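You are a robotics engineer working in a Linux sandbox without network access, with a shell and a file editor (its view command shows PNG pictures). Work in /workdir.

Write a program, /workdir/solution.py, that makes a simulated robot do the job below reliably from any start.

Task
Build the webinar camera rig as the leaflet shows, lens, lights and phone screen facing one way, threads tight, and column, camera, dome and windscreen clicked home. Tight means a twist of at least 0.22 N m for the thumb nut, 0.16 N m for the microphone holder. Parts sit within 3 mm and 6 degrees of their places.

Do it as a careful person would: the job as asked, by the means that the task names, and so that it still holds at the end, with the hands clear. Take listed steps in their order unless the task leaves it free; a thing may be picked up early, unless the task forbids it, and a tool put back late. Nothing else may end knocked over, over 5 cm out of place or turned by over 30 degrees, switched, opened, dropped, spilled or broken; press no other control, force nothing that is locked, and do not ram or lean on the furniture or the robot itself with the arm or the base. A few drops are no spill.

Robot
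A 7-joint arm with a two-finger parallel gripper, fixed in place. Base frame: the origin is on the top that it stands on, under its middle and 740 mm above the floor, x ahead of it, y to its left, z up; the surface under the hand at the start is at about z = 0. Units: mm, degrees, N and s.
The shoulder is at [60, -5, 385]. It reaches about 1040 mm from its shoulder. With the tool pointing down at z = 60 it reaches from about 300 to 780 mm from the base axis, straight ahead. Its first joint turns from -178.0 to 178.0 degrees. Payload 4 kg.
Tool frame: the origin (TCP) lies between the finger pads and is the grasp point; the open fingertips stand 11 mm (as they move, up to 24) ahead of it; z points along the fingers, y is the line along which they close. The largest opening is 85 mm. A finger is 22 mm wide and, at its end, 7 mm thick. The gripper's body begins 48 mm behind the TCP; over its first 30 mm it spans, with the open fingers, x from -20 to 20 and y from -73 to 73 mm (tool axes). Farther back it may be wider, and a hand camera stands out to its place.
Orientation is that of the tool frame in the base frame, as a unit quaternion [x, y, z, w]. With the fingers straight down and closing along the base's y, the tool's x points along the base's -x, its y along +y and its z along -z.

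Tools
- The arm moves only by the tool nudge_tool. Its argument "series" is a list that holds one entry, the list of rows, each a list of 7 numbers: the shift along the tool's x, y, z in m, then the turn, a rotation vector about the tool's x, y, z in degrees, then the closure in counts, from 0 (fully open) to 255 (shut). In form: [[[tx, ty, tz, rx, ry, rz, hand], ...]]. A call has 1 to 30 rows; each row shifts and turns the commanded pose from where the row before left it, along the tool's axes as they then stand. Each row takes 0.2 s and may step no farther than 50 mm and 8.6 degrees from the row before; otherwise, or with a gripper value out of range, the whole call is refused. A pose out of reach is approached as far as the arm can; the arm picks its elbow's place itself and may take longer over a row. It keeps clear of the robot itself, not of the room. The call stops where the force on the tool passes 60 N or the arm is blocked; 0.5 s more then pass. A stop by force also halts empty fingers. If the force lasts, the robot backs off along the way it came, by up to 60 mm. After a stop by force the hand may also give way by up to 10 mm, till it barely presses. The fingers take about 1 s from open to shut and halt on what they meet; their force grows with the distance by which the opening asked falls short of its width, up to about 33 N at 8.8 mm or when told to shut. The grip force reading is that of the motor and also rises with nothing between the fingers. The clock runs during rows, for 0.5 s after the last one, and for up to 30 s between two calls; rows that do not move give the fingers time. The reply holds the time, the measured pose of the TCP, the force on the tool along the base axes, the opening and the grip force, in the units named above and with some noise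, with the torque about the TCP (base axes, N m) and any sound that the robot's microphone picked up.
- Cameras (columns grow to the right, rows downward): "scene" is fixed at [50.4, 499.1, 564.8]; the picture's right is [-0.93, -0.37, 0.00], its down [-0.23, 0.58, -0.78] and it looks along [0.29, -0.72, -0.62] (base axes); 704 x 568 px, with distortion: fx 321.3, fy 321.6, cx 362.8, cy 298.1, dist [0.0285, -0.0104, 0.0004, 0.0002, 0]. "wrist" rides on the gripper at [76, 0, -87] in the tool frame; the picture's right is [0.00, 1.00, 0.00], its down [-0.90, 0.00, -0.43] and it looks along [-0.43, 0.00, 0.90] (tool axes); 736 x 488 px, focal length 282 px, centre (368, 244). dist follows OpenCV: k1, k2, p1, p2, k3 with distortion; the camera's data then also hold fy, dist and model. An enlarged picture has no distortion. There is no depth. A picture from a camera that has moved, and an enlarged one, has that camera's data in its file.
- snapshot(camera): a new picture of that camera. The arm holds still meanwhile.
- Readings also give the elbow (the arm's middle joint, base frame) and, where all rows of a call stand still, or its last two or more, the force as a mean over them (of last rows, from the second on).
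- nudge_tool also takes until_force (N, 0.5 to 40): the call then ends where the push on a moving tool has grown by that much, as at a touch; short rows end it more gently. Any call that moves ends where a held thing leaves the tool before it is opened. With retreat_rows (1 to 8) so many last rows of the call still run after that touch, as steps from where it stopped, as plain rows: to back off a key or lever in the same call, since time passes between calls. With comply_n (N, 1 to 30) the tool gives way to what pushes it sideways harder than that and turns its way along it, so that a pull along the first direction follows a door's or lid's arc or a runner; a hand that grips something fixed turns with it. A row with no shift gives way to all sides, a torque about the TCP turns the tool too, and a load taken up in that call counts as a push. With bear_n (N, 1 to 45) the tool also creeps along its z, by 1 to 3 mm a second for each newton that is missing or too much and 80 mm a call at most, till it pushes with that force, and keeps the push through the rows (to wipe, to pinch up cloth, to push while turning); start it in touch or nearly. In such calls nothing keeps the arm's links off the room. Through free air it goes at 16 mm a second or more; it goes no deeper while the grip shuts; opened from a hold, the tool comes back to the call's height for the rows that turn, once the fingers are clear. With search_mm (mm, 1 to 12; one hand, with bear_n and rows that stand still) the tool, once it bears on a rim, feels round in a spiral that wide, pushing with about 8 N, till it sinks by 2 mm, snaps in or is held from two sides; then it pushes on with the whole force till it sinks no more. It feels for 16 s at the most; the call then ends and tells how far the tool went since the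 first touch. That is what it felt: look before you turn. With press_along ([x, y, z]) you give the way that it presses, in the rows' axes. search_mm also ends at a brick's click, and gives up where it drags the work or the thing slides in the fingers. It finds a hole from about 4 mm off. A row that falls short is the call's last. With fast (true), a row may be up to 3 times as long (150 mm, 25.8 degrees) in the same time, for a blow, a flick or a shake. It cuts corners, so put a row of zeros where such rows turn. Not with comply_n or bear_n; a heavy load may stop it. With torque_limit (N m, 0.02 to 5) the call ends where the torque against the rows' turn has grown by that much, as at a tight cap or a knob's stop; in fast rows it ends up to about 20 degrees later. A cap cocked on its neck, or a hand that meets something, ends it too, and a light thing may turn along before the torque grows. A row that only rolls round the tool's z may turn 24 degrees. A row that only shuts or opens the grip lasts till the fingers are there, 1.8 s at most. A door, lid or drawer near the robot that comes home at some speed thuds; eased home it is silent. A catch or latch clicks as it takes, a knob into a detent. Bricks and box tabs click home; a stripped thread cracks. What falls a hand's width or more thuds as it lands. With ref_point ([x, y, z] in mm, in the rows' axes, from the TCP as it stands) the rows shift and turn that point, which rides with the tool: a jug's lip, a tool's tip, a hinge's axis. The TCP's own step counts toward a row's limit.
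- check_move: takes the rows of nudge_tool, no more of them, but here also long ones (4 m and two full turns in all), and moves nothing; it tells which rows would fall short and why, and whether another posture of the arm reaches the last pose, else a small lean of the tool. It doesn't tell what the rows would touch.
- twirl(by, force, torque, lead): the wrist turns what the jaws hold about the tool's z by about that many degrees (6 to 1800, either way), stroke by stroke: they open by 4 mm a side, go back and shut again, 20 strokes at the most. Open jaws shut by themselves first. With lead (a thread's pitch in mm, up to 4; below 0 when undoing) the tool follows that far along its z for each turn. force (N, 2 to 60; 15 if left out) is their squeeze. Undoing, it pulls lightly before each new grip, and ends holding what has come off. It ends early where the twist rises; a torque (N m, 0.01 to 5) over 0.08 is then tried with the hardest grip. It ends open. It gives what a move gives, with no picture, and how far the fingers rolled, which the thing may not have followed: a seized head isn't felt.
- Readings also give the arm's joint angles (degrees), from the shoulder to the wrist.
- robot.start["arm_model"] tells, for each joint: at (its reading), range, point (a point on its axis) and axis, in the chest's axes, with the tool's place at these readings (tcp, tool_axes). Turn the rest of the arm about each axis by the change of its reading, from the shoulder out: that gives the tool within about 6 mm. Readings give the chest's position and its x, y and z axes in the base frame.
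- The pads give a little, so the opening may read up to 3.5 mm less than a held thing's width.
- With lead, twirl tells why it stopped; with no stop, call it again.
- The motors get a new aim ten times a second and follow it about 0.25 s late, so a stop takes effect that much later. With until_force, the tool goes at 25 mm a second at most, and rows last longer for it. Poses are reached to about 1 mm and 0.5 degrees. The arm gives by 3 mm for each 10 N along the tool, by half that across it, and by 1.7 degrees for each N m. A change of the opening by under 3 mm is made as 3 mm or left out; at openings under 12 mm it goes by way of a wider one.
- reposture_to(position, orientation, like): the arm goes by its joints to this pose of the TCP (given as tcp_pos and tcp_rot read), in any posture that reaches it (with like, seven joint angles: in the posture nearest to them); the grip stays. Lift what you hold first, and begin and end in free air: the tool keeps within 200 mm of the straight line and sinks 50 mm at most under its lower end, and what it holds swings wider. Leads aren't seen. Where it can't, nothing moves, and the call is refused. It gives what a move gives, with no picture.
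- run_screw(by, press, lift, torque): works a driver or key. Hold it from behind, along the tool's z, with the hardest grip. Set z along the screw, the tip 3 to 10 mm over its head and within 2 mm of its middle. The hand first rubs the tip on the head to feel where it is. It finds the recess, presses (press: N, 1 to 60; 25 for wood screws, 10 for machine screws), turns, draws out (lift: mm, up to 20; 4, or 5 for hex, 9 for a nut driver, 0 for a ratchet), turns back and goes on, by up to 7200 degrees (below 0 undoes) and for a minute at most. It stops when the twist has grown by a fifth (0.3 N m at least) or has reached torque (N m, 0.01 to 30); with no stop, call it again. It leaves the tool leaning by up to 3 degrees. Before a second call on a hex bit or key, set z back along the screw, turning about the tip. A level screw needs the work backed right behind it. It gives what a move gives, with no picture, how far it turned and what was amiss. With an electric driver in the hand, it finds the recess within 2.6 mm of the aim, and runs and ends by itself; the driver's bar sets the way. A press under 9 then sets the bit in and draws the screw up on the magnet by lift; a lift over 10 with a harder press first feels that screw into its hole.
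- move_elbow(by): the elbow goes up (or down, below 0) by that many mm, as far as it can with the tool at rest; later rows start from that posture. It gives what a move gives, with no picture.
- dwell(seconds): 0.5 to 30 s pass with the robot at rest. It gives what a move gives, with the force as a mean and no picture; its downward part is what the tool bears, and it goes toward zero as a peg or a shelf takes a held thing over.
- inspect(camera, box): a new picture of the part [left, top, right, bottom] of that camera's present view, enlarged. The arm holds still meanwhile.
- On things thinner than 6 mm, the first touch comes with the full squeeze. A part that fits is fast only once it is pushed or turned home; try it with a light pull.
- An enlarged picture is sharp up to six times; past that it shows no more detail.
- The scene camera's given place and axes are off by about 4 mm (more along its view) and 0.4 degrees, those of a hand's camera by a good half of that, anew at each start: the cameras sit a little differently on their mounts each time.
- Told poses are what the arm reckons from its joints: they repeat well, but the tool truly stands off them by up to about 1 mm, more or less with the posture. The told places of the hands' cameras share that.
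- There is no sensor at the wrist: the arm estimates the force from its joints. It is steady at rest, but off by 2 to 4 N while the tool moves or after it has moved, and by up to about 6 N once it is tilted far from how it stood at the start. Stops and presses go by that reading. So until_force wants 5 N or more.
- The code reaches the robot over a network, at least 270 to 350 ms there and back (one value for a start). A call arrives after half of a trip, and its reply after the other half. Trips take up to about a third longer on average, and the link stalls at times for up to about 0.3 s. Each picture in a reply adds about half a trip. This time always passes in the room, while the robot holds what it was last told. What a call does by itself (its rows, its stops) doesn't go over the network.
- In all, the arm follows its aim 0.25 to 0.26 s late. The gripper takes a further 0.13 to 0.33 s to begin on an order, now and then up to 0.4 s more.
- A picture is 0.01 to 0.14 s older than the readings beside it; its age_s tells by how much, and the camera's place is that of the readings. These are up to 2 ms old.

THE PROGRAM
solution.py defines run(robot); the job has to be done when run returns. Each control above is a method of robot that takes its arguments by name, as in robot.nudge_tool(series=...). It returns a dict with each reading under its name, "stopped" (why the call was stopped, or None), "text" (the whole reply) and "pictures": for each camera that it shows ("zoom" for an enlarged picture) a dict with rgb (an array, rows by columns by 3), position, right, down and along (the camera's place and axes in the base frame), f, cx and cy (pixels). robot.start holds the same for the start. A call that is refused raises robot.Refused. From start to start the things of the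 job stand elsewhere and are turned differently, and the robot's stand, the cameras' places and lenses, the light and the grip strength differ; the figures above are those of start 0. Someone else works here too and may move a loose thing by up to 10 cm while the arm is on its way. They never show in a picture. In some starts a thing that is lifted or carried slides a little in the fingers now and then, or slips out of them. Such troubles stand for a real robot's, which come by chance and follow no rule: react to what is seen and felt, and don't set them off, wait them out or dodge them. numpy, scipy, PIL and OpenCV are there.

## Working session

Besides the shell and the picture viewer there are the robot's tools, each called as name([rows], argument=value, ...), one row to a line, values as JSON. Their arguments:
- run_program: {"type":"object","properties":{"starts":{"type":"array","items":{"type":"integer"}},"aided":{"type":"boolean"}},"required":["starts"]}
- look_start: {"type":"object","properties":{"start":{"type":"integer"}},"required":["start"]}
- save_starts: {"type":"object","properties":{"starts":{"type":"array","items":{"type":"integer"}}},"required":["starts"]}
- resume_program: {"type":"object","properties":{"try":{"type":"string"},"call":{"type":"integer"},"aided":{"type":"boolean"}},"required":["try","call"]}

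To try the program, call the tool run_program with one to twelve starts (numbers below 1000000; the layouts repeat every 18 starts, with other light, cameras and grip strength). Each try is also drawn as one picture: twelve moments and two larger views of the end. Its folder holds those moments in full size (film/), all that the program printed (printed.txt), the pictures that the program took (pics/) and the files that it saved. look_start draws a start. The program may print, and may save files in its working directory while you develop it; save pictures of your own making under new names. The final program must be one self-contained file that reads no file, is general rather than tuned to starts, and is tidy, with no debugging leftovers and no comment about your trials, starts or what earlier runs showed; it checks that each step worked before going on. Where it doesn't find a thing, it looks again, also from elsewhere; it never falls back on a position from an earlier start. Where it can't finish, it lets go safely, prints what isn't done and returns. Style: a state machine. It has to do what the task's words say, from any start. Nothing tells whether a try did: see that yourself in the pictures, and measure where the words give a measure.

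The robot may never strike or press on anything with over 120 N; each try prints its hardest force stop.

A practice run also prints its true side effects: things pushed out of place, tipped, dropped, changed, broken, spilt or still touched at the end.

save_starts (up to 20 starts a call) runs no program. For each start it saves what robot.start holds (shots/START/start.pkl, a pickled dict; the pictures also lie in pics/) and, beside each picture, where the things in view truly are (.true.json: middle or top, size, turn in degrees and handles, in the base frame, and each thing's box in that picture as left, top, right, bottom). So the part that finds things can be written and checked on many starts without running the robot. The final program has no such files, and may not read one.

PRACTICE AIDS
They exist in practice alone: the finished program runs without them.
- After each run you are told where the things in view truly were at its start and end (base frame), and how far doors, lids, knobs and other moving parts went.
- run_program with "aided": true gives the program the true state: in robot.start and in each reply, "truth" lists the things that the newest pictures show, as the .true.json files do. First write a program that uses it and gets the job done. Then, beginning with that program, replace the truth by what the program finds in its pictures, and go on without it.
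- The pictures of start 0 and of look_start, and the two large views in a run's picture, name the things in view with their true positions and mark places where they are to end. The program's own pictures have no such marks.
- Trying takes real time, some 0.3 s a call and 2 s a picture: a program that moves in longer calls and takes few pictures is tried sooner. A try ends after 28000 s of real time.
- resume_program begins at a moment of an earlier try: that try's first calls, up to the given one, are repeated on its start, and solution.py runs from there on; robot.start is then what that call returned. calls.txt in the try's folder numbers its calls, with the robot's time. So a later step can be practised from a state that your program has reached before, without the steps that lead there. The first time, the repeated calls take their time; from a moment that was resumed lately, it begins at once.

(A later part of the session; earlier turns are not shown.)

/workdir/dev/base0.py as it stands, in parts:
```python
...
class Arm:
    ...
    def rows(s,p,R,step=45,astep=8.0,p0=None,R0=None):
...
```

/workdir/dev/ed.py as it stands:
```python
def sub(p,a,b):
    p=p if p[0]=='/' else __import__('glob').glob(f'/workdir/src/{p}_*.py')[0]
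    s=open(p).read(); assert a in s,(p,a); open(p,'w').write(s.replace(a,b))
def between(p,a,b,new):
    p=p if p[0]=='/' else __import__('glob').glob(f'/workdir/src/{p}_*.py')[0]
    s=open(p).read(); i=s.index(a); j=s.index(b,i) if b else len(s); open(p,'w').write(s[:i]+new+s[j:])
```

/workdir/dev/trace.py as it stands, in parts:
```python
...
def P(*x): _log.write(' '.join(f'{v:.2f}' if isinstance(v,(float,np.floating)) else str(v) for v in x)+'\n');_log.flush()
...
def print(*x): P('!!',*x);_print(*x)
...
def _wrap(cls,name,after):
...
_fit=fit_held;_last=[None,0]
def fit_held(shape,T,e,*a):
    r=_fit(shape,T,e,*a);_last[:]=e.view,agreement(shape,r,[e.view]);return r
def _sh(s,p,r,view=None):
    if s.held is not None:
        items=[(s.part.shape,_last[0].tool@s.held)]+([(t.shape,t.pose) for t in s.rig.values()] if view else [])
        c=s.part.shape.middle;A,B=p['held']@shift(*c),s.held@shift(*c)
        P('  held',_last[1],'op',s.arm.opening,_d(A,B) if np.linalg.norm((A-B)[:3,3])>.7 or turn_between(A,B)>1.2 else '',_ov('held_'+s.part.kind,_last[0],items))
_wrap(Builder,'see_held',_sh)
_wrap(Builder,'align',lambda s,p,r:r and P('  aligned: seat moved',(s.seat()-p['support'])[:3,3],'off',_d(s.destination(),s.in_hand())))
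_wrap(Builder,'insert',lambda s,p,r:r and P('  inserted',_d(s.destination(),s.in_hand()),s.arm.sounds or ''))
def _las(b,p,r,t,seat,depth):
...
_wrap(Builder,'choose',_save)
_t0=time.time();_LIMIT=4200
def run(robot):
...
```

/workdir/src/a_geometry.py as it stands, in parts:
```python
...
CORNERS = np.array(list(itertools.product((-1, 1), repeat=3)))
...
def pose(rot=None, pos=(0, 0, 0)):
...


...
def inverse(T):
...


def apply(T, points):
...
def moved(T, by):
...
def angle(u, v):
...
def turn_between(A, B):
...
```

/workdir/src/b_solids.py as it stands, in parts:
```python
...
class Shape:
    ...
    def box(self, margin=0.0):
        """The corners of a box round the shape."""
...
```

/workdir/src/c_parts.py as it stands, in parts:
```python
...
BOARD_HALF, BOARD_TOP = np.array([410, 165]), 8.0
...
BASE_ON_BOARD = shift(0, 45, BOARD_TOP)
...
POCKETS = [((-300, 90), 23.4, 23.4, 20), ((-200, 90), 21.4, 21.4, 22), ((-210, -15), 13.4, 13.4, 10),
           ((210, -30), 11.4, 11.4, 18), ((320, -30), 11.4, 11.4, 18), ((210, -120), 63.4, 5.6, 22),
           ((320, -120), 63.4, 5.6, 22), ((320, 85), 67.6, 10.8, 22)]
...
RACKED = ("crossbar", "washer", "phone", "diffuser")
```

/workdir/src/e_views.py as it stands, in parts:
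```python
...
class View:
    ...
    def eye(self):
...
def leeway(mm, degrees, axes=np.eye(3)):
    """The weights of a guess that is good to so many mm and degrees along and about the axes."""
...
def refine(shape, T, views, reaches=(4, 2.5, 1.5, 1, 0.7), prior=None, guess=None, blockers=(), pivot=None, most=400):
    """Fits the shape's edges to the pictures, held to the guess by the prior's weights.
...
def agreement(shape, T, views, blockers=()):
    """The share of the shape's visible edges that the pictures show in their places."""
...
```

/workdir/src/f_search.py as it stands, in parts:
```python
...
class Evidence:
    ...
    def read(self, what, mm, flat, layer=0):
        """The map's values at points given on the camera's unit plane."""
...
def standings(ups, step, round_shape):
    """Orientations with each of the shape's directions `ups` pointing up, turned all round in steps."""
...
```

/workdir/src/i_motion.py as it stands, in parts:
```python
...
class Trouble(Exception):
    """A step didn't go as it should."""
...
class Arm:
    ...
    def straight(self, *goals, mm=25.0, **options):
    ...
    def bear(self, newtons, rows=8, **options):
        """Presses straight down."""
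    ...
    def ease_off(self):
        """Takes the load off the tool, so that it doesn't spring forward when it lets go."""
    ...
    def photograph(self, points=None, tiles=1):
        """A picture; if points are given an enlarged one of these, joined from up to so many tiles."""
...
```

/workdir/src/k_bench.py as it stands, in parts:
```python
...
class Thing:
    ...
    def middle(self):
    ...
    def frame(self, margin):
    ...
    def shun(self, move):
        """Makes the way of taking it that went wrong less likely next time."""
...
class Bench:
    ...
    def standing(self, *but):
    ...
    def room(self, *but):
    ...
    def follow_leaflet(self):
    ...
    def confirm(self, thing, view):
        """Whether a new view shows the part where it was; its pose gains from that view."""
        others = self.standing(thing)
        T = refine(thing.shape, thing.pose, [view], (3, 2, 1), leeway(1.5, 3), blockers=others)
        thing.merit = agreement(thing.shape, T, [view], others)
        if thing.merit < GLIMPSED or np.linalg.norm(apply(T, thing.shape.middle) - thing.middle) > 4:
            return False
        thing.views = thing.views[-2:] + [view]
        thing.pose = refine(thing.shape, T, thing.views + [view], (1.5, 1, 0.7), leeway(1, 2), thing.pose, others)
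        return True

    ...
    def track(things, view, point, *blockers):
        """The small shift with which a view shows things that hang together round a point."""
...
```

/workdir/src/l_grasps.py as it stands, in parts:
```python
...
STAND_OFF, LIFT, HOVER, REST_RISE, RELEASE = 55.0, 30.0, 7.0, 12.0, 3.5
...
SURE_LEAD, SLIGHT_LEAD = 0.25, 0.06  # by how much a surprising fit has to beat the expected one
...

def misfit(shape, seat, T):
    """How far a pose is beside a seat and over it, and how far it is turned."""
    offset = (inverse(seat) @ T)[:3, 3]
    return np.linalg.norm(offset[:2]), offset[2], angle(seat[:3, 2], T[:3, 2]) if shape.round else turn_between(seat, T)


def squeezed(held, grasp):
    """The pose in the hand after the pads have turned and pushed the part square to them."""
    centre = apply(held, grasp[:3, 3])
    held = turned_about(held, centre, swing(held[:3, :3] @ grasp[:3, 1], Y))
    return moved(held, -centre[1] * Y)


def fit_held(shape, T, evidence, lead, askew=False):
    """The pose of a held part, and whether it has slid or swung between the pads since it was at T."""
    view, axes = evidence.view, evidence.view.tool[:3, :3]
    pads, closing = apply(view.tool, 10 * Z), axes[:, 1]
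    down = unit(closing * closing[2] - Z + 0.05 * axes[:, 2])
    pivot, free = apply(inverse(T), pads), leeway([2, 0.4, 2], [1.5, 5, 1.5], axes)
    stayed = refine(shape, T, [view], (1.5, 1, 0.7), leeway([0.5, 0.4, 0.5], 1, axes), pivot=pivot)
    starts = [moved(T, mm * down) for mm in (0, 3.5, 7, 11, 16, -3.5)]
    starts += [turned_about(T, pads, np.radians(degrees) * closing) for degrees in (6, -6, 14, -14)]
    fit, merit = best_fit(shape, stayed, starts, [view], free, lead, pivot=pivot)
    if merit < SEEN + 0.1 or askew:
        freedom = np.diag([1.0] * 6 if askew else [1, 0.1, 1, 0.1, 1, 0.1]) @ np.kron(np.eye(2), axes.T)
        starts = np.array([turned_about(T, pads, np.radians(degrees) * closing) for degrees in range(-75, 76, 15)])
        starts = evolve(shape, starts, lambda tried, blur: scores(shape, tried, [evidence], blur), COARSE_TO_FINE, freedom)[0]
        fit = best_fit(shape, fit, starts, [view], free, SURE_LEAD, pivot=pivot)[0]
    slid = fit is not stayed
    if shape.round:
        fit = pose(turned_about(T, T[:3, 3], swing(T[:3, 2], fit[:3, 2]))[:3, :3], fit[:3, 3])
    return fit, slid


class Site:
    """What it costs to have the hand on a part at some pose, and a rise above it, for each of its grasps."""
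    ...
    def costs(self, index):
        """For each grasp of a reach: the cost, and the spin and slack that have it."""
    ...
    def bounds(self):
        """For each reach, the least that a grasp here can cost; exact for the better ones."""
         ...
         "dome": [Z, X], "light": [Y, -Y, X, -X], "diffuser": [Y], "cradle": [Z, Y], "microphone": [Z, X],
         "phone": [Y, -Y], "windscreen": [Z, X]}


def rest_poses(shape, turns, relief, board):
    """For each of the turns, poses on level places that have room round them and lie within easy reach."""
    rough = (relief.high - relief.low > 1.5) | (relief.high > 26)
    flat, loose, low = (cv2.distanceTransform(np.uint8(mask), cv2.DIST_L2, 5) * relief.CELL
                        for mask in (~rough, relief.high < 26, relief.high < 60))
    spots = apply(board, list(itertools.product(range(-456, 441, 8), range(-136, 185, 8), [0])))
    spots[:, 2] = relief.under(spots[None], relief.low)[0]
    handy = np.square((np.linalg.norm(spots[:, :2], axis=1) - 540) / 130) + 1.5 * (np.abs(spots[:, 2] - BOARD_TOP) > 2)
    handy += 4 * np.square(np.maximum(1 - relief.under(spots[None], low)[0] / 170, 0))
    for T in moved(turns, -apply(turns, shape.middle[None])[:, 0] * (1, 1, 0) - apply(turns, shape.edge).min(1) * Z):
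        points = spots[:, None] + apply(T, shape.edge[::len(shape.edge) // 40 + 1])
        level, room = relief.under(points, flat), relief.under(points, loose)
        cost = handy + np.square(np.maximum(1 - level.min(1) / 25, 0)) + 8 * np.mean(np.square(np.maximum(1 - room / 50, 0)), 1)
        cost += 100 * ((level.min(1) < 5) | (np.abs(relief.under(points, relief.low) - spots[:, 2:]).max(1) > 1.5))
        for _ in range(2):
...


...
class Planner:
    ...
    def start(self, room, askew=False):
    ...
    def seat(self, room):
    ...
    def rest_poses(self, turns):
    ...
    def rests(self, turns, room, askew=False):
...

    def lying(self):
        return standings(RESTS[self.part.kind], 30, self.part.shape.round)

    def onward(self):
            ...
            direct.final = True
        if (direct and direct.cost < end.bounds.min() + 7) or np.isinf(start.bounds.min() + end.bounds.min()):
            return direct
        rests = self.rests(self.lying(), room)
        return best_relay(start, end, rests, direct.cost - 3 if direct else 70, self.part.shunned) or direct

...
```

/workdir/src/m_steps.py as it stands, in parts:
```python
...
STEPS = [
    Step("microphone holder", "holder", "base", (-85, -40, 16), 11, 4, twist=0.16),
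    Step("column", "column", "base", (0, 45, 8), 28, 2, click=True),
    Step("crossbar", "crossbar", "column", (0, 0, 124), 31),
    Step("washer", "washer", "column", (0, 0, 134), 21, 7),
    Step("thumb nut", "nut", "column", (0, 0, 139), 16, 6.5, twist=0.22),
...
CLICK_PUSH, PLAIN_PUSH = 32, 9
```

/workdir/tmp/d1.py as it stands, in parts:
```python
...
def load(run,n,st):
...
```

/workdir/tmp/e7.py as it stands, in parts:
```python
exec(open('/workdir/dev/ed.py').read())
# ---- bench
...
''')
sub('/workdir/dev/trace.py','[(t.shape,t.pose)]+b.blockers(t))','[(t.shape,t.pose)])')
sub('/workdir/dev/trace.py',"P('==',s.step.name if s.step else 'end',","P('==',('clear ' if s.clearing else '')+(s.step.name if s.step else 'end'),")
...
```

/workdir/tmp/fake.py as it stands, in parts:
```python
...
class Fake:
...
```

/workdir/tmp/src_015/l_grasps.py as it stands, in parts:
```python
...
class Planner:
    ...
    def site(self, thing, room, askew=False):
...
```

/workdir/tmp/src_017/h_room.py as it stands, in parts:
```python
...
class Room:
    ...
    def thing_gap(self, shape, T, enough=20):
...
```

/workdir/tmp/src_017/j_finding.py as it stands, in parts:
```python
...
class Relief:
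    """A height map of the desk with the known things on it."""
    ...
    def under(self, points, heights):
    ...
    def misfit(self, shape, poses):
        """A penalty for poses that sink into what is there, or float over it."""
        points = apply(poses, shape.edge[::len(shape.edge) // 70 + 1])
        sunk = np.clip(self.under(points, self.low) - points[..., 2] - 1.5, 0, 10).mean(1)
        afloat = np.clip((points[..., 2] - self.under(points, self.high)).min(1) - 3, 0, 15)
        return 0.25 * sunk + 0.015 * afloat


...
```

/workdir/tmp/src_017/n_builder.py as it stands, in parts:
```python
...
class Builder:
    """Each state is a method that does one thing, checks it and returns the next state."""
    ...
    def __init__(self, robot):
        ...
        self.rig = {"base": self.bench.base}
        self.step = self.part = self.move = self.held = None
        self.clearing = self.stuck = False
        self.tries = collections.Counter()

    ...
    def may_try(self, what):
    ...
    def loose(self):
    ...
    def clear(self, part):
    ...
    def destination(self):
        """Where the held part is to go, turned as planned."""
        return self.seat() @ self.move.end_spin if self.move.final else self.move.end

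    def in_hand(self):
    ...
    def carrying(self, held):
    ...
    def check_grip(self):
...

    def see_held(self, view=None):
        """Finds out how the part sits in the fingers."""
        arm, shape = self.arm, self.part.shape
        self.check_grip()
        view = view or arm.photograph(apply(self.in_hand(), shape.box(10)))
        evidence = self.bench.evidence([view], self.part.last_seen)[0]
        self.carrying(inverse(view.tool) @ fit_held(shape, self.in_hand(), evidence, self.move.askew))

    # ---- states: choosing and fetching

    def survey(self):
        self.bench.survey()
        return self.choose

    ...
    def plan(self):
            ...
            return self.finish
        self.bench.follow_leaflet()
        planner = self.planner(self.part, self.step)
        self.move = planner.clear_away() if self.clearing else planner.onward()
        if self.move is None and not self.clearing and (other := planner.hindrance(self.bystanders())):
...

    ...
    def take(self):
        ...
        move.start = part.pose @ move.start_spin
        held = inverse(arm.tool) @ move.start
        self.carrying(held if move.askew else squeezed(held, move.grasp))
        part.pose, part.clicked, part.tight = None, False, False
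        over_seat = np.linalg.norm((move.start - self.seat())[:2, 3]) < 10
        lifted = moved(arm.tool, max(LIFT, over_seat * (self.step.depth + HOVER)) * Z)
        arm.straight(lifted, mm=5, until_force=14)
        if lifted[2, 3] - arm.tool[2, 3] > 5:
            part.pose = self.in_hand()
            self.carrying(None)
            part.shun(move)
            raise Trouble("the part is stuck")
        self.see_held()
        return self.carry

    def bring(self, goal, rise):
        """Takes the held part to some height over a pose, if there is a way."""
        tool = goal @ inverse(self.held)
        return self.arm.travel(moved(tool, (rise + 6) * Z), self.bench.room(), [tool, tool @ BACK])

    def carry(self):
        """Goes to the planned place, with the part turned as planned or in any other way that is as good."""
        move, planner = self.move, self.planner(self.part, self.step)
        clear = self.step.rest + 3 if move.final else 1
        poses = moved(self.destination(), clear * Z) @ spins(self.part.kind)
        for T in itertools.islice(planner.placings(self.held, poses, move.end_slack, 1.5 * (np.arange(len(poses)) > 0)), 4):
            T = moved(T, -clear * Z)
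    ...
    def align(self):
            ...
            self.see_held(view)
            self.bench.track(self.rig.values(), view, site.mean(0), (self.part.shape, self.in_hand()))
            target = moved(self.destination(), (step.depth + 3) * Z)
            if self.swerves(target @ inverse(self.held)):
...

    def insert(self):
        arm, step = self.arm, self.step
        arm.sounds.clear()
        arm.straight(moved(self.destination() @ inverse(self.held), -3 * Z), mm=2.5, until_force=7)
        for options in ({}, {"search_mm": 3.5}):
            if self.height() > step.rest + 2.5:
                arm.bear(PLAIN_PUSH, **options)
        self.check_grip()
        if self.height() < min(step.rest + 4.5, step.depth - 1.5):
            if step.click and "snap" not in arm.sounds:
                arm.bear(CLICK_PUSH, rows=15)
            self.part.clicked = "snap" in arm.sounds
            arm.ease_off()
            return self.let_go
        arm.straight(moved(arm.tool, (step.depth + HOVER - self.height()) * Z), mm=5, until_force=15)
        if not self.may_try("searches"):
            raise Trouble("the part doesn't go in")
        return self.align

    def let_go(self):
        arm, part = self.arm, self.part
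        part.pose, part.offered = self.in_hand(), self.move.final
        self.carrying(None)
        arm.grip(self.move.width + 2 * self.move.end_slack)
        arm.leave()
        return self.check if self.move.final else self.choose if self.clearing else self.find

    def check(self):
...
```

```bash
cd /workdir && python3 - <<'E'
exec(open('/workdir/dev/ed.py').read())
sub('l','def fit_held(shape, T, evidence, lead, askew=False):','def fit_held(shape, T, evidence, lead, askew=False, blockers=()):')
sub('l','leeway([0.5, 0.4, 0.5], 1, axes), pivot=pivot)','leeway([0.5, 0.4, 0.5], 1, axes), None, blockers, pivot)')
sub('l','[view], free, lead, pivot=pivot)','[view], free, lead, blockers, pivot)')
sub('l','free, SURE_LEAD, pivot=pivot)[0]','free, SURE_LEAD, blockers, pivot)[0]')
between('l','''def misfit(''','''def squeezed''','''def misfit(shape, seat, T):
    """How far a pose is beside a seat and over it, at its foot or its middle, and how far it is turned."""
    offsets = apply(inverse(seat) @ T, [(0, 0, 0), shape.middle * Z]) - [(0, 0, 0), shape.middle * Z]
    turned = angle(seat[:3, 2], T[:3, 2]) if shape.round else turn_between(seat, T)
    return np.linalg.norm(offsets[:, :2], axis=1).max(), offsets[0, 2], turned


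''')
sub('k','''        thing.pose = refine(thing.shape, T, thing.views + [view], (1.5, 1, 0.7), leeway(1, 2), thing.pose, others)''',
'''        prior = leeway([1, 1, 0.25], [0.4, 0.4, 0.8]) if thing.racked else leeway(1, 2)
        thing.pose = refine(thing.shape, T, thing.views, (1.5, 1, 0.7), prior, thing.pose, others)''')
sub('n','''        self.step = self.part = self.move = self.held = None
''','''        self.step = self.part = self.move = self.held = self.gripped = None
        self.drift = np.eye(4)
''')
sub('n','''        return self.seat() @ self.move.end_spin if self.move.final else self.move.end''','''        return self.drift @ self.seat() @ self.move.end_spin if self.move.final else self.move.end''')
between('n','''    def see_held(self''','''    # ---- states: choosing''','''    def see_held(self, view=None):
        """Finds out how the part sits in the fingers; after every other failure it is readier to believe in a slide."""
        arm, shape, doubtful = self.arm, self.part.shape, self.tries[self.step, "searches"] % 2
        self.check_grip()
        view = view or arm.photograph(apply(self.in_hand(), shape.box(10)))
        evidence = self.bench.evidence([view], self.part.last_seen)[0]
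        T, slid = fit_held(shape, view.tool @ self.gripped, evidence, SLIGHT_LEAD if doubtful else SURE_LEAD,
                           self.move.askew, [(t.shape, self.drift @ t.pose) for t in self.rig.values()])
        self.carrying(inverse(view.tool) @ T)
        if slid and not doubtful:
            self.gripped = self.held

''')
sub('n','''        self.bench.follow_leaflet()
        planner = self.planner(self.part, self.step)
''','''        self.bench.follow_leaflet()
        planner, self.drift = self.planner(self.part, self.step), np.eye(4)
''')
between('n','''        held = inverse(arm.tool) @ move.start
''','''    def bring(self''','''        held = inverse(arm.tool) @ move.start
        self.gripped = held if move.askew else squeezed(held, move.grasp)
        self.carrying(self.gripped)
        part.pose, part.clicked, part.tight = None, False, False
        return self.lift

    def lift(self):
        """Draws the part straight up, and farther if it has slid down in the fingers meanwhile."""
        arm, move = self.arm, self.move
        over_seat = np.linalg.norm((move.start - self.seat())[:2, 3]) < 10
        for _ in range(3):
            rise = max(LIFT, over_seat * (self.step.depth + HOVER)) - (self.in_hand() - move.start)[2, 3]
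            if rise < 3.5:
                break
            lifted = moved(arm.tool, min(rise, 60) * Z)
            arm.straight(lifted, mm=5, until_force=14)
            if lifted[2, 3] - arm.tool[2, 3] > 5:
                self.part.pose = self.in_hand()
                self.carrying(None)
                self.part.shun(move)
                raise Trouble("the part is stuck")
            self.see_held()
        return self.carry

''')
sub('n','''            self.bench.track(self.rig.values(), view, site.mean(0), (self.part.shape, self.in_hand()))
''','''            self.drift = self.bench.track(self.rig.values(), view, site.mean(0), (self.part.shape, self.in_hand()))
''')
between('n','''    def insert(self):''','''    def let_go''','''    def insert(self):
        arm, step = self.arm, self.step
        arm.sounds.clear()
        arm.straight(moved(self.destination() @ inverse(self.held), -3 * Z), mm=2.5, until_force=7)
        if self.height() > step.rest + 2.5:
            for options in ({}, {"search_mm": 3.5}):
                if self.height() > step.rest + 2.5:
                    arm.bear(PLAIN_PUSH, **options)
            self.see_held()
        self.check_grip()
        aside, height, lean = misfit(self.part.shape, self.destination(), self.in_hand())
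        if height < min(step.rest + 4.5, step.depth - 1.5) and aside < 6 and lean < 9:
            return self.push_home
        arm.straight(moved(arm.tool, max(step.depth + HOVER - height, HOVER) * Z), mm=5, until_force=15)
        if not self.may_try("searches"):
            raise Trouble("the part doesn't go in")
        return self.align

    def push_home(self):
        arm = self.arm
        if self.step.click and "snap" not in arm.sounds:
            arm.bear(CLICK_PUSH, rows=15)
        self.part.clicked = "snap" in arm.sounds
        arm.ease_off()
        return self.let_go

''')
# trace
p='/workdir/dev/trace.py'
sub(p,'''    r=_fit(shape,T,e,*a);_last[:]=e.view,agreement(shape,r,[e.view]);return r''','''    r=_fit(shape,T,e,*a);_last[:]=e.view,agreement(shape,r[0],[e.view],a[2]),r[1];return r''')
sub(p,'''[(t.shape,t.pose) for t in s.rig.values()] if view''','''[(t.shape,s.drift@t.pose) for t in s.rig.values()] if view''')
sub(p,'''P('  held',_last[1],'op',s.arm.opening,''','''P('  held'+' SLID'*_last[2],_last[1],'op',s.arm.opening,''')
sub(p,'''(s.seat()-p['support'])[:3,3]''','''(s.drift@s.seat()-s.seat())[:3,3]''')
sub(p,"_wrap(Builder,'insert',lambda s,p,r:r and P('  inserted',","_wrap(Builder,'insert',lambda s,p,r:r and P('  inserted' if r.__name__=='push_home' else '  NOT IN',")
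sub(p,'_LIMIT=4200','_LIMIT=6000')
E
grep -n "is_clear\|\.track(" src/*.py; cat tmp/p1.py
```

```text
src/n_builder.py:244:            self.drift = self.bench.track(self.rig.values(), view, site.mean(0), (self.part.shape, self.in_hand()))
exec(open('/workdir/tmp/fake.py').read())
only=sys.argv[2].split(',') if len(sys.argv)>2 else None
def d(m): return f"{m.cost:.0f}({angle((m.start@m.grasp)[:3,2],-Z):.0f}>{angle((m.end@m.grasp)[:3,2],-Z):.0f})"
for n in eval(sys.argv[1]):
    f=Fake(n);B=Builder(f);b=B.bench;b.board,b.leaflet.pose,P=pickle.load(open(f'data/st{n}.pkl','rb'));b.base.pose=b.board@BASE_ON_BOARD
    b.follow_leaflet=lambda:None
    for t,(k,T) in zip(b.parts,P): t.pose=T;t.racked=k in RACKED
    line=f'{n}: ';t0=time.time();st=B.choose;last=None
    while st!=B.finish:
        if st==B.choose:
            st=st()
            if B.step and only and not B.clearing and B.step.kind not in only: B.part.pose=B.seat();B.rig[B.step.name]=B.part;st=B.choose
        elif st==B.find:
            if last is not B.part: line+=' '+'CLEAR-'*B.clearing+B.part.kind[:4]+' ';last=B.part
            try: st=B.plan()
            except Trouble: line+='**FAIL**';B.part.pose=B.seat();B.rig[B.step.name]=B.part;st=B.choose
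        elif st==B.reach:
            m=B.move;line+=d(m)
            if m.final: B.part.pose=B.seat();B.rig[B.step.name]=B.part;st=B.choose
            else: line+='rH'[m.askew]+f'{angle(m.end[:3,2],Z):.0f}+';B.part.pose=m.end;st=B.choose if B.clearing else B.find
    print(line,round(time.time()-t0),'**GAVE UP' if B.step else '',flush=True)
```

```bash
cd /workdir && cat > tmp/p2.py <<'E'
exec(open('/workdir/tmp/fake.py').read())
def d(m): return f"{m.cost:.0f}({angle((m.start@m.grasp)[:3,2],-Z):.0f}>{angle((m.end@m.grasp)[:3,2],-Z):.0f} w{m.width:.0f})"
rnd=np.random.default_rng(int(sys.argv[3]) if len(sys.argv)>3 else 0)
for n in eval(sys.argv[1]):
  line=f'{n}: '
  for name in sys.argv[2].split(','):
    flat=name[-1]=='!';name=name.strip('!')
    f=Fake(n);B=Builder(f);b=B.bench;b.board,b.leaflet.pose,P=pickle.load(open(f'data/st{n}.pkl','rb'));b.base.pose=b.board@BASE_ON_BOARD
    b.follow_leaflet=lambda:None
    for t,(k,T) in zip(b.parts,P): t.pose=T;t.racked=k in RACKED
    for s in STEPS:
        B.step=s;B.part=[t for t in B.loose() if t.kind==s.kind][0]
        if s.name==name: break
        B.part.pose=B.seat();B.rig[s.name]=B.part
    if flat:
        B.part.racked=False;turns=standings([rnd.choice([1,-1])*Y] if s.kind!='washer' else [Z],15,B.part.shape.round)
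        L=list(rest_poses(B.part.shape,turns[[rnd.integers(len(turns))]],Relief(b.board,b.standing(B.part)),b.board));B.part.pose=L[rnd.integers(len(L))]
    line+=' '+name[:7]+'!'*flat+' ';t0=time.time()
    for _ in range(5):
        try: st=B.plan()
        except Trouble: line+='**FAIL**';break
        if st!=B.reach: line+='**'+st.__name__;break
        m=B.move;line+=d(m)
        if m.final: break
        line+='rH'[m.askew]+f'{angle(m.end[:3,2],Z):.0f}+';B.part.pose=m.end
  print(line,flush=True)
E
A="left diffuser,right diffuser,phone,windscreen,left diffuser!,right diffuser!,phone!,washer!"; (OMP_NUM_THREADS=1 timeout 560 python3 tmp/p2.py "range(0,9)" "$A" > tmp/o1.txt 2>&1 & OMP_NUM_THREADS=1 timeout 560 python3 tmp/p2.py "range(9,18)" "$A" > tmp/o2.txt 2>&1; wait); cat tmp/o1.txt tmp/o2.txt | sed -E 's/ +/ /g; s/left di/LD/g; s/right d/RD/g; s/windscr/WS/' | cut -c1-260
```

```text
0: LD 4(0>0 w62) RD 5(0>0 w62) phone 3(45>45 w66) WS 2(15>15 w36) LD! 12(0>0 w62)r90+10(0>0 w62)r90+10(0>0 w62)r90+10(0>0 w62)r90+10(0>0 w62)r90+ RD! 13(0>0 w62)r90+10(0>0 w62)r90+10(0>0 w62)r90+10(0>0 w62)r90+10(0>0 w62)r90+ phone! 5(0>0 w66)r90+4(0>0 w66)r90
1: LD 4(0>0 w62) RD 4(0>0 w62) phone 3(45>45 w66) WS 2(0>0 w36) LD! 10(0>0 w62)r90+10(0>0 w62)r90+10(0>0 w62)r90+10(0>0 w62)r90+10(0>0 w62)r90+ RD! 10(0>0 w62)r90+10(0>0 w62)r90+10(0>0 w62)r90+10(0>0 w62)r90+10(0>0 w62)r90+ phone! 5(0>0 w66)r90+13(60>30 w66) w
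2: LD 4(0>0 w62) RD 5(0>0 w62) phone 3(45>45 w66) WS 2(34>30 w36)r90+3(45>45 w36) LD! 10(0>0 w62)r90+10(0>0 w62)r90+10(0>0 w62)r90+10(0>0 w62)r90+10(0>0 w62)r90+ RD! 10(0>0 w62)r90+10(0>0 w62)r90+10(0>0 w62)r90+10(0>0 w62)r90+10(0>0 w62)r90+ phone! 4(0>0 w66)r
3: LD 4(0>0 w62) RD 5(0>0 w62) phone 3(45>45 w66) WS 1(0>0 w36) LD! 10(0>0 w62)r90+10(0>0 w62)r90+10(0>0 w62)r90+10(0>0 w62)r90+10(0>0 w62)r90+ RD! 10(0>0 w62)r90+10(0>0 w62)r90+10(0>0 w62)r90+10(0>0 w62)r90+10(0>0 w62)r90+ phone! 4(0>0 w66)r90+4(0>0 w66)r90+4
4: LD 6(30>30 w62) RD 4(0>0 w62) phone 14(15>15 w66) WS 2(29>30 w36) LD! 10(0>0 w62)r90+10(0>0 w62)r90+10(0>0 w62)r90+10(0>0 w62)r90+10(0>0 w62)r90+ RD! 13(0>0 w62)r90+10(0>0 w62)r90+10(0>0 w62)r90+10(0>0 w62)r90+10(0>0 w62)r90+ phone! 5(0>0 w66)r90+9(60>30 w6
5: LD 4(0>0 w62) RD 4(0>0 w62) phone 3(45>45 w66) WS 2(15>15 w36) LD! 10(0>0 w62)r90+10(0>0 w62)r90+10(0>0 w62)r90+10(0>0 w62)r90+10(0>0 w62)r90+ RD! 10(0>0 w62)r90+10(0>0 w62)r90+10(0>0 w62)r90+10(0>0 w62)r90+10(0>0 w62)r90+ phone! 4(0>0 w66)r90+4(0>0 w66)r90
6: LD 4(0>0 w62) RD 4(0>0 w62) phone 3(45>45 w66) WS 2(16>15 w36) LD! 10(0>0 w62)r90+10(0>0 w62)r90+10(0>0 w62)r90+10(0>0 w62)r90+10(0>0 w62)r90+ RD! 10(0>0 w62)r90+10(0>0 w62)r90+10(0>0 w62)r90+10(0>0 w62)r90+10(0>0 w62)r90+ phone! 4(0>0 w66)r90+12(60>30 w66)
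7: LD 5(15>15 w62) RD 4(0>0 w62) phone 13(15>15 w66) WS 1(1>0 w36) LD! 10(0>0 w62)r90+10(0>0 w62)r90+10(0>0 w62)r90+10(0>0 w62)r90+10(0>0 w62)r90+ RD! 10(0>0 w62)r90+10(0>0 w62)r90+10(0>0 w62)r90+10(0>0 w62)r90+10(0>0 w62)r90+ phone! 4(0>0 w66)r90+4(0>0 w66)r9
8: LD 4(0>0 w62) RD 6(30>30 w62) phone 14(15>15 w66) WS 2(12>15 w36) LD! 10(0>0 w62)r90+10(0>0 w62)r90+10(0>0 w62)r90+10(0>0 w62)r90+10(0>0 w62)r90+ RD! 10(0>0 w62)r90+10(0>0 w62)r90+10(0>0 w62)r90+10(0>0 w62)r90+10(0>0 w62)r90+ phone! 7(0>0 w66)r90+9(60>30 w6
9: LD 4(0>0 w62) RD 4(0>0 w62) phone 4(45>45 w66) WS 7(30>30 w36) LD! 10(0>0 w62)r90+10(0>0 w62)r90+10(0>0 w62)r90+10(0>0 w62)r90+10(0>0 w62)r90+ RD! 11(0>0 w62)r90+10(0>0 w62)r90+10(0>0 w62)r90+10(0>0 w62)r90+10(0>0 w62)r90+ phone! 5(0>0 w66)r90+4(0>0 w66)r90
10: LD 4(0>0 w62) RD 4(0>0 w62) phone 4(45>45 w66) WS 2(32>30 w36)r90+7(60>30 w36) LD! 10(0>0 w62)r90+10(0>0 w62)r90+10(0>0 w62)r90+10(0>0 w62)r90+10(0>0 w62)r90+ RD! 10(0>0 w62)r90+10(0>0 w62)r90+10(0>0 w62)r90+10(0>0 w62)r90+10(0>0 w62)r90+ phone! 5(0>0 w66)
11: LD 4(0>0 w62) RD 4(0>0 w62) phone 3(45>45 w66) WS 2(34>30 w36)r90+3(60>30 w36) LD! 10(0>0 w62)r90+10(0>0 w62)r90+10(0>0 w62)r90+10(0>0 w62)r90+10(0>0 w62)r90+ RD! 10(0>0 w62)r90+10(0>0 w62)r90+10(0>0 w62)r90+10(0>0 w62)r90+10(0>0 w62)r90+ phone! 5(0>0 w66)
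12: LD 6(30>30 w62) RD 4(0>0 w62) phone 14(15>15 w66) WS 1(0>0 w36) LD! 10(0>0 w62)r90+10(0>0 w62)r90+10(0>0 w62)r90+10(0>0 w62)r90+10(0>0 w62)r90+ RD! 10(0>0 w62)r90+10(0>0 w62)r90+10(0>0 w62)r90+10(0>0 w62)r90+10(0>0 w62)r90+ phone! 5(0>0 w66)r90+4(0>0 w66)r
13: LD 4(0>0 w62) RD 4(0>0 w62) phone 4(45>45 w66) WS 6(19>30 w36) LD! 13(0>0 w62)r90+10(0>0 w62)r90+10(0>0 w62)r90+10(0>0 w62)r90+10(0>0 w62)r90+ RD! 11(0>0 w62)r90+10(0>0 w62)r90+10(0>0 w62)r90+10(0>0 w62)r90+10(0>0 w62)r90+ phone! 5(0>0 w66)r90+4(0>0 w66)r9
14: LD 4(0>0 w62) RD 4(0>0 w62) phone 3(45>45 w66) WS 2(14>30 w36) LD! 10(0>0 w62)r90+10(0>0 w62)r90+10(0>0 w62)r90+10(0>0 w62)r90+10(0>0 w62)r90+ RD! 10(0>0 w62)r90+10(0>0 w62)r90+10(0>0 w62)r90+10(0>0 w62)r90+10(0>0 w62)r90+ phone! 4(0>0 w66)r90+4(0>0 w66)r9
15: LD 4(0>0 w62) RD 4(0>0 w62) phone 4(45>45 w66) WS 6(51>47 w42)H87+9(59>30 w36) LD! 10(0>0 w62)r90+10(0>0 w62)r90+10(0>0 w62)r90+10(0>0 w62)r90+10(0>0 w62)r90+ RD! 10(0>0 w62)r90+10(0>0 w62)r90+10(0>0 w62)r90+10(0>0 w62)r90+10(0>0 w62)r90+ phone! 5(0>0 w66)
16: LD 4(0>0 w62) RD 4(0>0 w62) phone 3(45>45 w66) WS 1(15>15 w36) LD! 11(0>0 w62)r90+10(0>0 w62)r90+10(0>0 w62)r90+10(0>0 w62)r90+10(0>0 w62)r90+ RD! 10(0>0 w62)r90+10(0>0 w62)r90+10(0>0 w62)r90+10(0>0 w62)r90+10(0>0 w62)r90+ phone! 5(0>0 w66)r90+4(0>0 w66)r9
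17: LD 4(0>0 w62) RD 4(0>0 w62) phone 3(45>45 w66) WS 1(0>0 w36) LD! 10(0>0 w62)r90+10(0>0 w62)r90+10(0>0 w62)r90+10(0>0 w62)r90+10(0>0 w62)r90+ RD! 10(0>0 w62)r90+10(0>0 w62)r90+10(0>0 w62)r90+10(0>0 w62)r90+10(0>0 w62)r90+ phone! 4(0>0 w66)r90+14(60>30 w66) 
```

```bash
cd /workdir && python3 - <<'E'
exec(open('/workdir/dev/ed.py').read())
sub('l','''def rest_poses(shape, turns, relief, board):''','''def centred(shape, turns):
    """The shape, turned so, with its middle over the origin and its lowest point at that height."""
    return moved(turns, -apply(turns, shape.middle[None])[:, 0] * (1, 1, 0) - apply(turns, shape.edge).min(1) * Z)


def rest_poses(shape, turns, relief, board):''')
sub('l','''    for T in moved(turns, -apply(turns, shape.middle[None])[:, 0] * (1, 1, 0) - apply(turns, shape.edge).min(1) * Z):''','''    for T in centred(shape, turns):''')
sub('l','''    def lying(self):''','''    def perches(self, room):
        """Rests for a flat part on top of the rack's empty pockets, where the fingers can reach round it."""
        part = self.part
        if part.kind not in ("diffuser", "phone"):
            return []
        turns = centred(part.shape, self.bench.board @ self.lying())
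        tops = apply(self.bench.board, [(*at, BOARD_TOP + height) for at, _, _, height in POCKETS if height > 15])
        return [Site(part.kind, T, REST_RISE, room, self.arm) for top in tops for T in moved(turns, top)
                if room.thing_gap(part.shape, moved(T, 9 * Z)) > 8]

    def lying(self):''')
sub('l','''        rests = self.rests(self.lying(), room)
''','''        rests = self.rests(self.lying(), room) + self.perches(room)
''')
sub('j','''        points = apply(poses, shape.edge[::len(shape.edge) // 70 + 1])
        sunk = np.clip(self.under(points, self.low) - points[..., 2] - 1.5, 0, 10).mean(1)
''','''        points = apply(poses, shape.edge[::len(shape.edge) // 70 + 1])
        sunk = np.clip(self.under(points, self.low) - points[..., 2] - 1.5, 0, 10).mean(1)
        points = np.hstack([points, apply(poses, shape.middle + CORNERS * np.minimum(shape.high - shape.middle, 7))])
''')
E
sed -i 's/for _ in range(5):/for _ in range(3):/' tmp/p2.py; A="left diffuser!,right diffuser!,phone!,washer!"; (OMP_NUM_THREADS=1 timeout 560 python3 tmp/p2.py "range(0,9)" "$A" > tmp/o1.txt 2>&1 & OMP_NUM_THREADS=1 timeout 560 python3 tmp/p2.py "range(9,18)" "$A" > tmp/o2.txt 2>&1; wait); cat tmp/o1.txt tmp/o2.txt | sed -E 's/ +/ /g; s/left di/LD/g; s/right d/RD/g; s/windscr/WS/; s/ w[0-9]+//g' | cut -c1-200
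```

```text
0: LD! 11(0>0)r90+7(45>45) RD! 12(0>0)r90+7(45>45) phone! 4(0>0)r90+1(15>15)r90+1(15>15)r90+ washer! 15(0>0)
1: LD! 9(0>0)r90+7(45>45) RD! 9(0>0)r90+7(45>45) phone! 4(0>0)r90+3(45>45) washer! 14(0>0)
2: LD! 9(0>0)r90+7(45>45) RD! 9(0>0)r90+7(45>45) phone! 3(0>0)r90+3(45>45) washer! 15(0>0)
3: LD! 9(0>0)r90+7(45>45) RD! 9(0>0)r90+7(45>45) phone! 3(0>0)r90+1(15>15)r90+1(15>15)r90+ washer! 15(0>0)
4: LD! 10(0>0)r90+8(30>60) RD! 12(0>0)r90+7(45>45) phone! 4(0>0)r90+4(45>45) washer! 14(0>0)
5: LD! 9(0>0)r90+7(45>45) RD! 9(0>0)r90+7(45>45) phone! 3(0>0)r90+1(15>15)r90+1(15>15)r90+ washer! 14(0>0)
6: LD! 9(0>0)r90+7(45>45) RD! 9(0>0)r90+7(45>45) phone! 3(0>0)r90+3(45>45) washer! 14(0>0)
7: LD! 9(0>0)r90+7(45>45) RD! 9(0>0)r90+7(45>45) phone! 3(0>0)r90+1(15>15)r90+1(15>15)r90+ washer! 14(0>0)
8: LD! 9(0>0)r90+7(45>45) RD! 9(0>0)r90+7(45>45) phone! 6(0>0)r90+4(45>45) washer! 15(0>0)
9: LD! 9(0>0)r90+7(45>45) RD! 10(0>0)r90+7(45>45) phone! 4(0>0)r90+1(15>15)r90+1(15>15)r90+ washer! 15(0>0)
10: LD! 9(0>0)r90+7(45>45) RD! 9(0>0)r90+7(45>45) phone! 4(0>0)r90+4(45>45) washer! 14(0>0)
11: LD! 9(0>0)r90+7(45>45) RD! 9(0>0)r90+7(45>45) phone! 4(0>0)r90+3(45>45) washer! 14(0>0)
12: LD! 9(0>0)r90+7(45>45) RD! 10(0>0)r90+7(45>45) phone! 4(0>0)r90+1(15>15)r90+1(15>15)r90+ washer! 14(0>0)
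13: LD! 12(0>0)r90+7(45>45) RD! 10(0>0)r90+7(45>45) phone! 4(0>0)r90+4(45>45) washer! 14(0>0)
14: LD! 9(0>0)r90+7(45>45) RD! 9(0>0)r90+7(45>45) phone! 3(0>0)r90+1(15>15)r90+1(15>15)r90+ washer! 14(0>0)
15: LD! 9(0>0)r90+7(45>45) RD! 9(0>0)r90+7(45>45) phone! 4(0>0)r90+4(45>45) washer! 14(0>0)
16: LD! 10(0>0)r90+7(45>45) RD! 9(0>0)r90+7(45>45) phone! 4(0>0)r90+1(15>15)r90+1(15>15)r90+ washer! 14(0>0)
17: LD! 9(0>0)r90+7(45>45) RD! 9(0>0)r90+7(45>45) phone! 3(0>0)r90+3(45>45) washer! 14(0>0)
```

```bash
cd /workdir && cat > tmp/p3.py <<'E'
exec(open('/workdir/tmp/fake.py').read())
for n in eval(sys.argv[1]):
    name=sys.argv[2]
    f=Fake(n);B=Builder(f);b=B.bench;b.board,b.leaflet.pose,P=pickle.load(open(f'data/st{n}.pkl','rb'));b.base.pose=b.board@BASE_ON_BOARD
    for t,(k,T) in zip(b.parts,P): t.pose=T;t.racked=k in RACKED
    for s in STEPS:
        B.step=s;B.part=[t for t in B.loose() if t.kind==s.kind][0]
        if s.name==name: break
        B.part.pose=B.seat();B.rig[s.name]=B.part
    pl=B.planner(B.part,B.step);room=pl.room();a,e=pl.start(room),pl.seat(room);rows=[]
    print(n,'part',B.part.middle.round(),'seat',B.seat()[:3,3].round(),'front',(-b.board[:3,1]).round(2))
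    for i,r in enumerate(a.reaches):
        if a.least[i]+e.least[i]<30:
            c=np.array([r.cost,a.costs(i)[0],e.costs(i)[0]]);k=c.sum(0).argmin()
            rows.append((c[:,k].sum(),c[:,k].round(1),r.frame[:3,2].round(2),r.frame[:3,0].round(2),(r.frame@pose(None,r.offsets[k]))[:3,3].round(),a.least[i].round(1),e.least[i].round(1)))
    for r in sorted(rows,key=lambda r:r[0])[:4]: print('  ',*r[1:])
E
OMP_NUM_THREADS=1 timeout 200 python3 tmp/p3.py "[4,7,8,12,0]" phone
```

```text
4 part [308. 631.  76.] seat [389. 391.  25.] front [ 1.  0. -0.]
   [11.2  1.3  1.7] [ 0.    0.26 -0.97] [-0.    0.97  0.26] [  0.  -5. 141.] 0.1 0.1
   [11.2  1.3  1.7] [ 0.    0.26 -0.97] [ 0.   -0.97 -0.26] [  0.  -5. 141.] 0.1 0.1
   [13.2  0.1  1.9] [ 0.26  0.   -0.97] [-0.97  0.   -0.26] [-16.   0. 132.] 0.1 0.1
   [13.2  0.1  1.9] [ 0.26  0.   -0.97] [ 0.97 -0.    0.26] [-16.   0. 132.] 0.1 0.1
7 part [666. 225.  74.] seat [552.  -1.  23.] front [ 0.71 -0.71 -0.  ]
   [11.2  0.1  1.7] [ 0.    0.26 -0.97] [-0.    0.97  0.26] [  0.  -5. 141.] 0.1 0.1
   [11.2  0.1  1.7] [ 0.    0.26 -0.97] [ 0.   -0.97 -0.26] [  0.  -5. 141.] 0.1 0.1
   [13.2  0.1  1.9] [ 0.26  0.   -0.97] [-0.97  0.   -0.26] [-16.   0. 132.] 0.1 0.1
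   [13.2  0.1  1.9] [ 0.26  0.   -0.97] [ 0.97 -0.    0.26] [-16.   0. 132.] 0.1 0.1
8 part [309. 630.  75.] seat [389. 390.  24.] front [ 1.  0. -0.]
   [11.2  1.1  1.7] [ 0.    0.26 -0.97] [-0.    0.97  0.26] [  0.  -5. 141.] 0.1 0.1
   [11.2  1.1  1.7] [ 0.    0.26 -0.97] [ 0.   -0.97 -0.26] [  0.  -5. 141.] 0.1 0.1
   [13.2  0.1  1.9] [ 0.26  0.   -0.97] [-0.97  0.   -0.26] [-16.   0. 132.] 0.1 0.1
   [13.2  0.1  1.9] [ 0.26  0.   -0.97] [ 0.97 -0.    0.26] [-16.   0. 132.] 0.1 0.1
12 part [310. 631.  75.] seat [390. 391.  24.] front [ 1.  0. -0.]
   [11.2  1.3  1.7] [ 0.    0.26 -0.97] [-0.    0.97  0.26] [  0.  -5. 141.] 0.1 0.1
   [11.2  1.3  1.7] [ 0.    0.26 -0.97] [ 0.   -0.97 -0.26] [  0.  -5. 141.] 0.1 0.1
   [12.4  0.1  2.7] [ 0.26  0.   -0.97] [-0.97  0.   -0.26] [-15.   0. 127.] 0.1 0.1
   [12.4  0.1  2.7] [ 0.26  0.   -0.97] [ 0.97 -0.    0.26] [-15.   0. 127.] 0.1 0.1
0 part [199. 170.  74.] seat [425.  56.  23.] front [ 0.71  0.71 -0.  ]
   [1.8 0.7 1. ] [ 0.    0.71 -0.71] [ 0.   -0.71 -0.71] [ 0. -5. 59.] 0.7 0.7
   [1.8 1.1 1.2] [ 0.    0.71 -0.71] [-0.    0.71  0.71] [ 0. -5. 59.] 1.0 0.9
   [1.3 1.8 1.7] [ 0.    0.87 -0.5 ] [-0.    0.5   0.87] [ 0. -2. 66.] 1.7 1.6
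   [1.5 1.8 1.8] [ 0.    0.87 -0.5 ] [ 0.   -0.5  -0.87] [  0. -11.  71.] 1.2 1.2
```

```bash
cd /workdir && python3 - <<'E'
exec(open('/workdir/dev/ed.py').read())
sub('l','''"phone": [Y, -Y], "windscreen"''','''"phone": [Y, -Y, Z], "windscreen"''')
sub('l','''        if (direct and direct.cost < end.bounds.min() + 7) or np.isinf(start.bounds.min() + end.bounds.min()):
            return direct
''','''            if self.part.racked or direct.cost < end.bounds.min() + 7:
                return direct
        elif np.isinf(start.bounds.min() + end.bounds.min()):
            return None
''')
E
sed -i 's/for _ in range(3):/for _ in range(4):/' tmp/p2.py; A="phone!,phone!,phone!"; (OMP_NUM_THREADS=1 timeout 560 python3 tmp/p2.py "range(0,9)" "$A" > tmp/o1.txt 2>&1 & OMP_NUM_THREADS=1 timeout 560 python3 tmp/p2.py "range(9,18)" "$A" > tmp/o2.txt 2>&1; wait); cat tmp/o1.txt tmp/o2.txt | sed -E 's/ +/ /g; s/phone!/|/g; s/ w[0-9]+//g' | cut -c1-200
```

```text
0: | 3(0>0)r90+3(30>60) | 7(15>75)r0+3(45>45) | 7(15>75)r0+3(45>45)
1: | 3(0>0)r90+3(45>45) | 4(0>0)r90+3(45>45) | 3(0>0)r90+3(45>45)
2: | 3(0>0)r90+3(45>45) | 3(0>0)r90+3(45>45) | 7(15>75)r0+3(45>45)
3: | 9(15>75)r0+3(45>45) | 7(15>15)r90+3(45>45) | 8(0>0)r90+3(45>45)
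4: | 7(15>75)r0+4(45>45) | 8(15>75)r0+4(45>45) | 7(15>75)r0+4(45>45)
5: | 4(0>0)r90+3(45>45) | 7(15>75)r0+3(45>45) | 7(15>75)r0+3(45>45)
6: | 3(0>0)r90+3(45>45) | 4(0>0)r90+3(45>45) | 4(0>0)r90+3(45>45)
7: | 8(15>75)r0+4(45>45) | 6(0>0)r90+4(45>45) | 4(0>0)r90+4(45>45)
8: | 7(15>75)r0+4(45>45) | 4(0>0)r90+4(45>45) | 6(0>0)r90+4(45>45)
9: | 3(0>0)r90+4(45>45) | 7(15>75)r0+4(45>45) | 9(15>75)r0+4(45>45)
10: | 3(0>0)r90+4(45>45) | 4(0>0)r90+4(45>45) | 3(0>0)r90+4(45>45)
11: | 3(0>0)r90+3(45>45) | 3(0>0)r90+3(45>45) | 7(15>75)r0+3(45>45)
12: | 9(15>75)r0+4(45>45) | 4(0>0)r90+4(45>45) | 4(0>0)r90+4(45>45)
13: | 7(15>75)r0+4(45>45) | 7(15>75)r0+4(45>45) | 16(0>90)r0+6(30>30)
14: | 4(0>0)r90+3(45>45) | 7(15>75)r0+3(45>45) | 7(15>75)r0+3(45>45)
15: | 4(0>0)r90+4(45>45) | 4(0>0)r90+4(45>45) | 4(0>0)r90+4(45>45)
16: | 10(15>75)r0+5(45>45) | 4(0>0)r90+3(45>45) | 4(0>0)r90+3(45>45)
17: | 7(15>75)r0+3(45>45) | 4(0>0)r90+3(45>45) | 3(0>0)r90+3(45>45)
```

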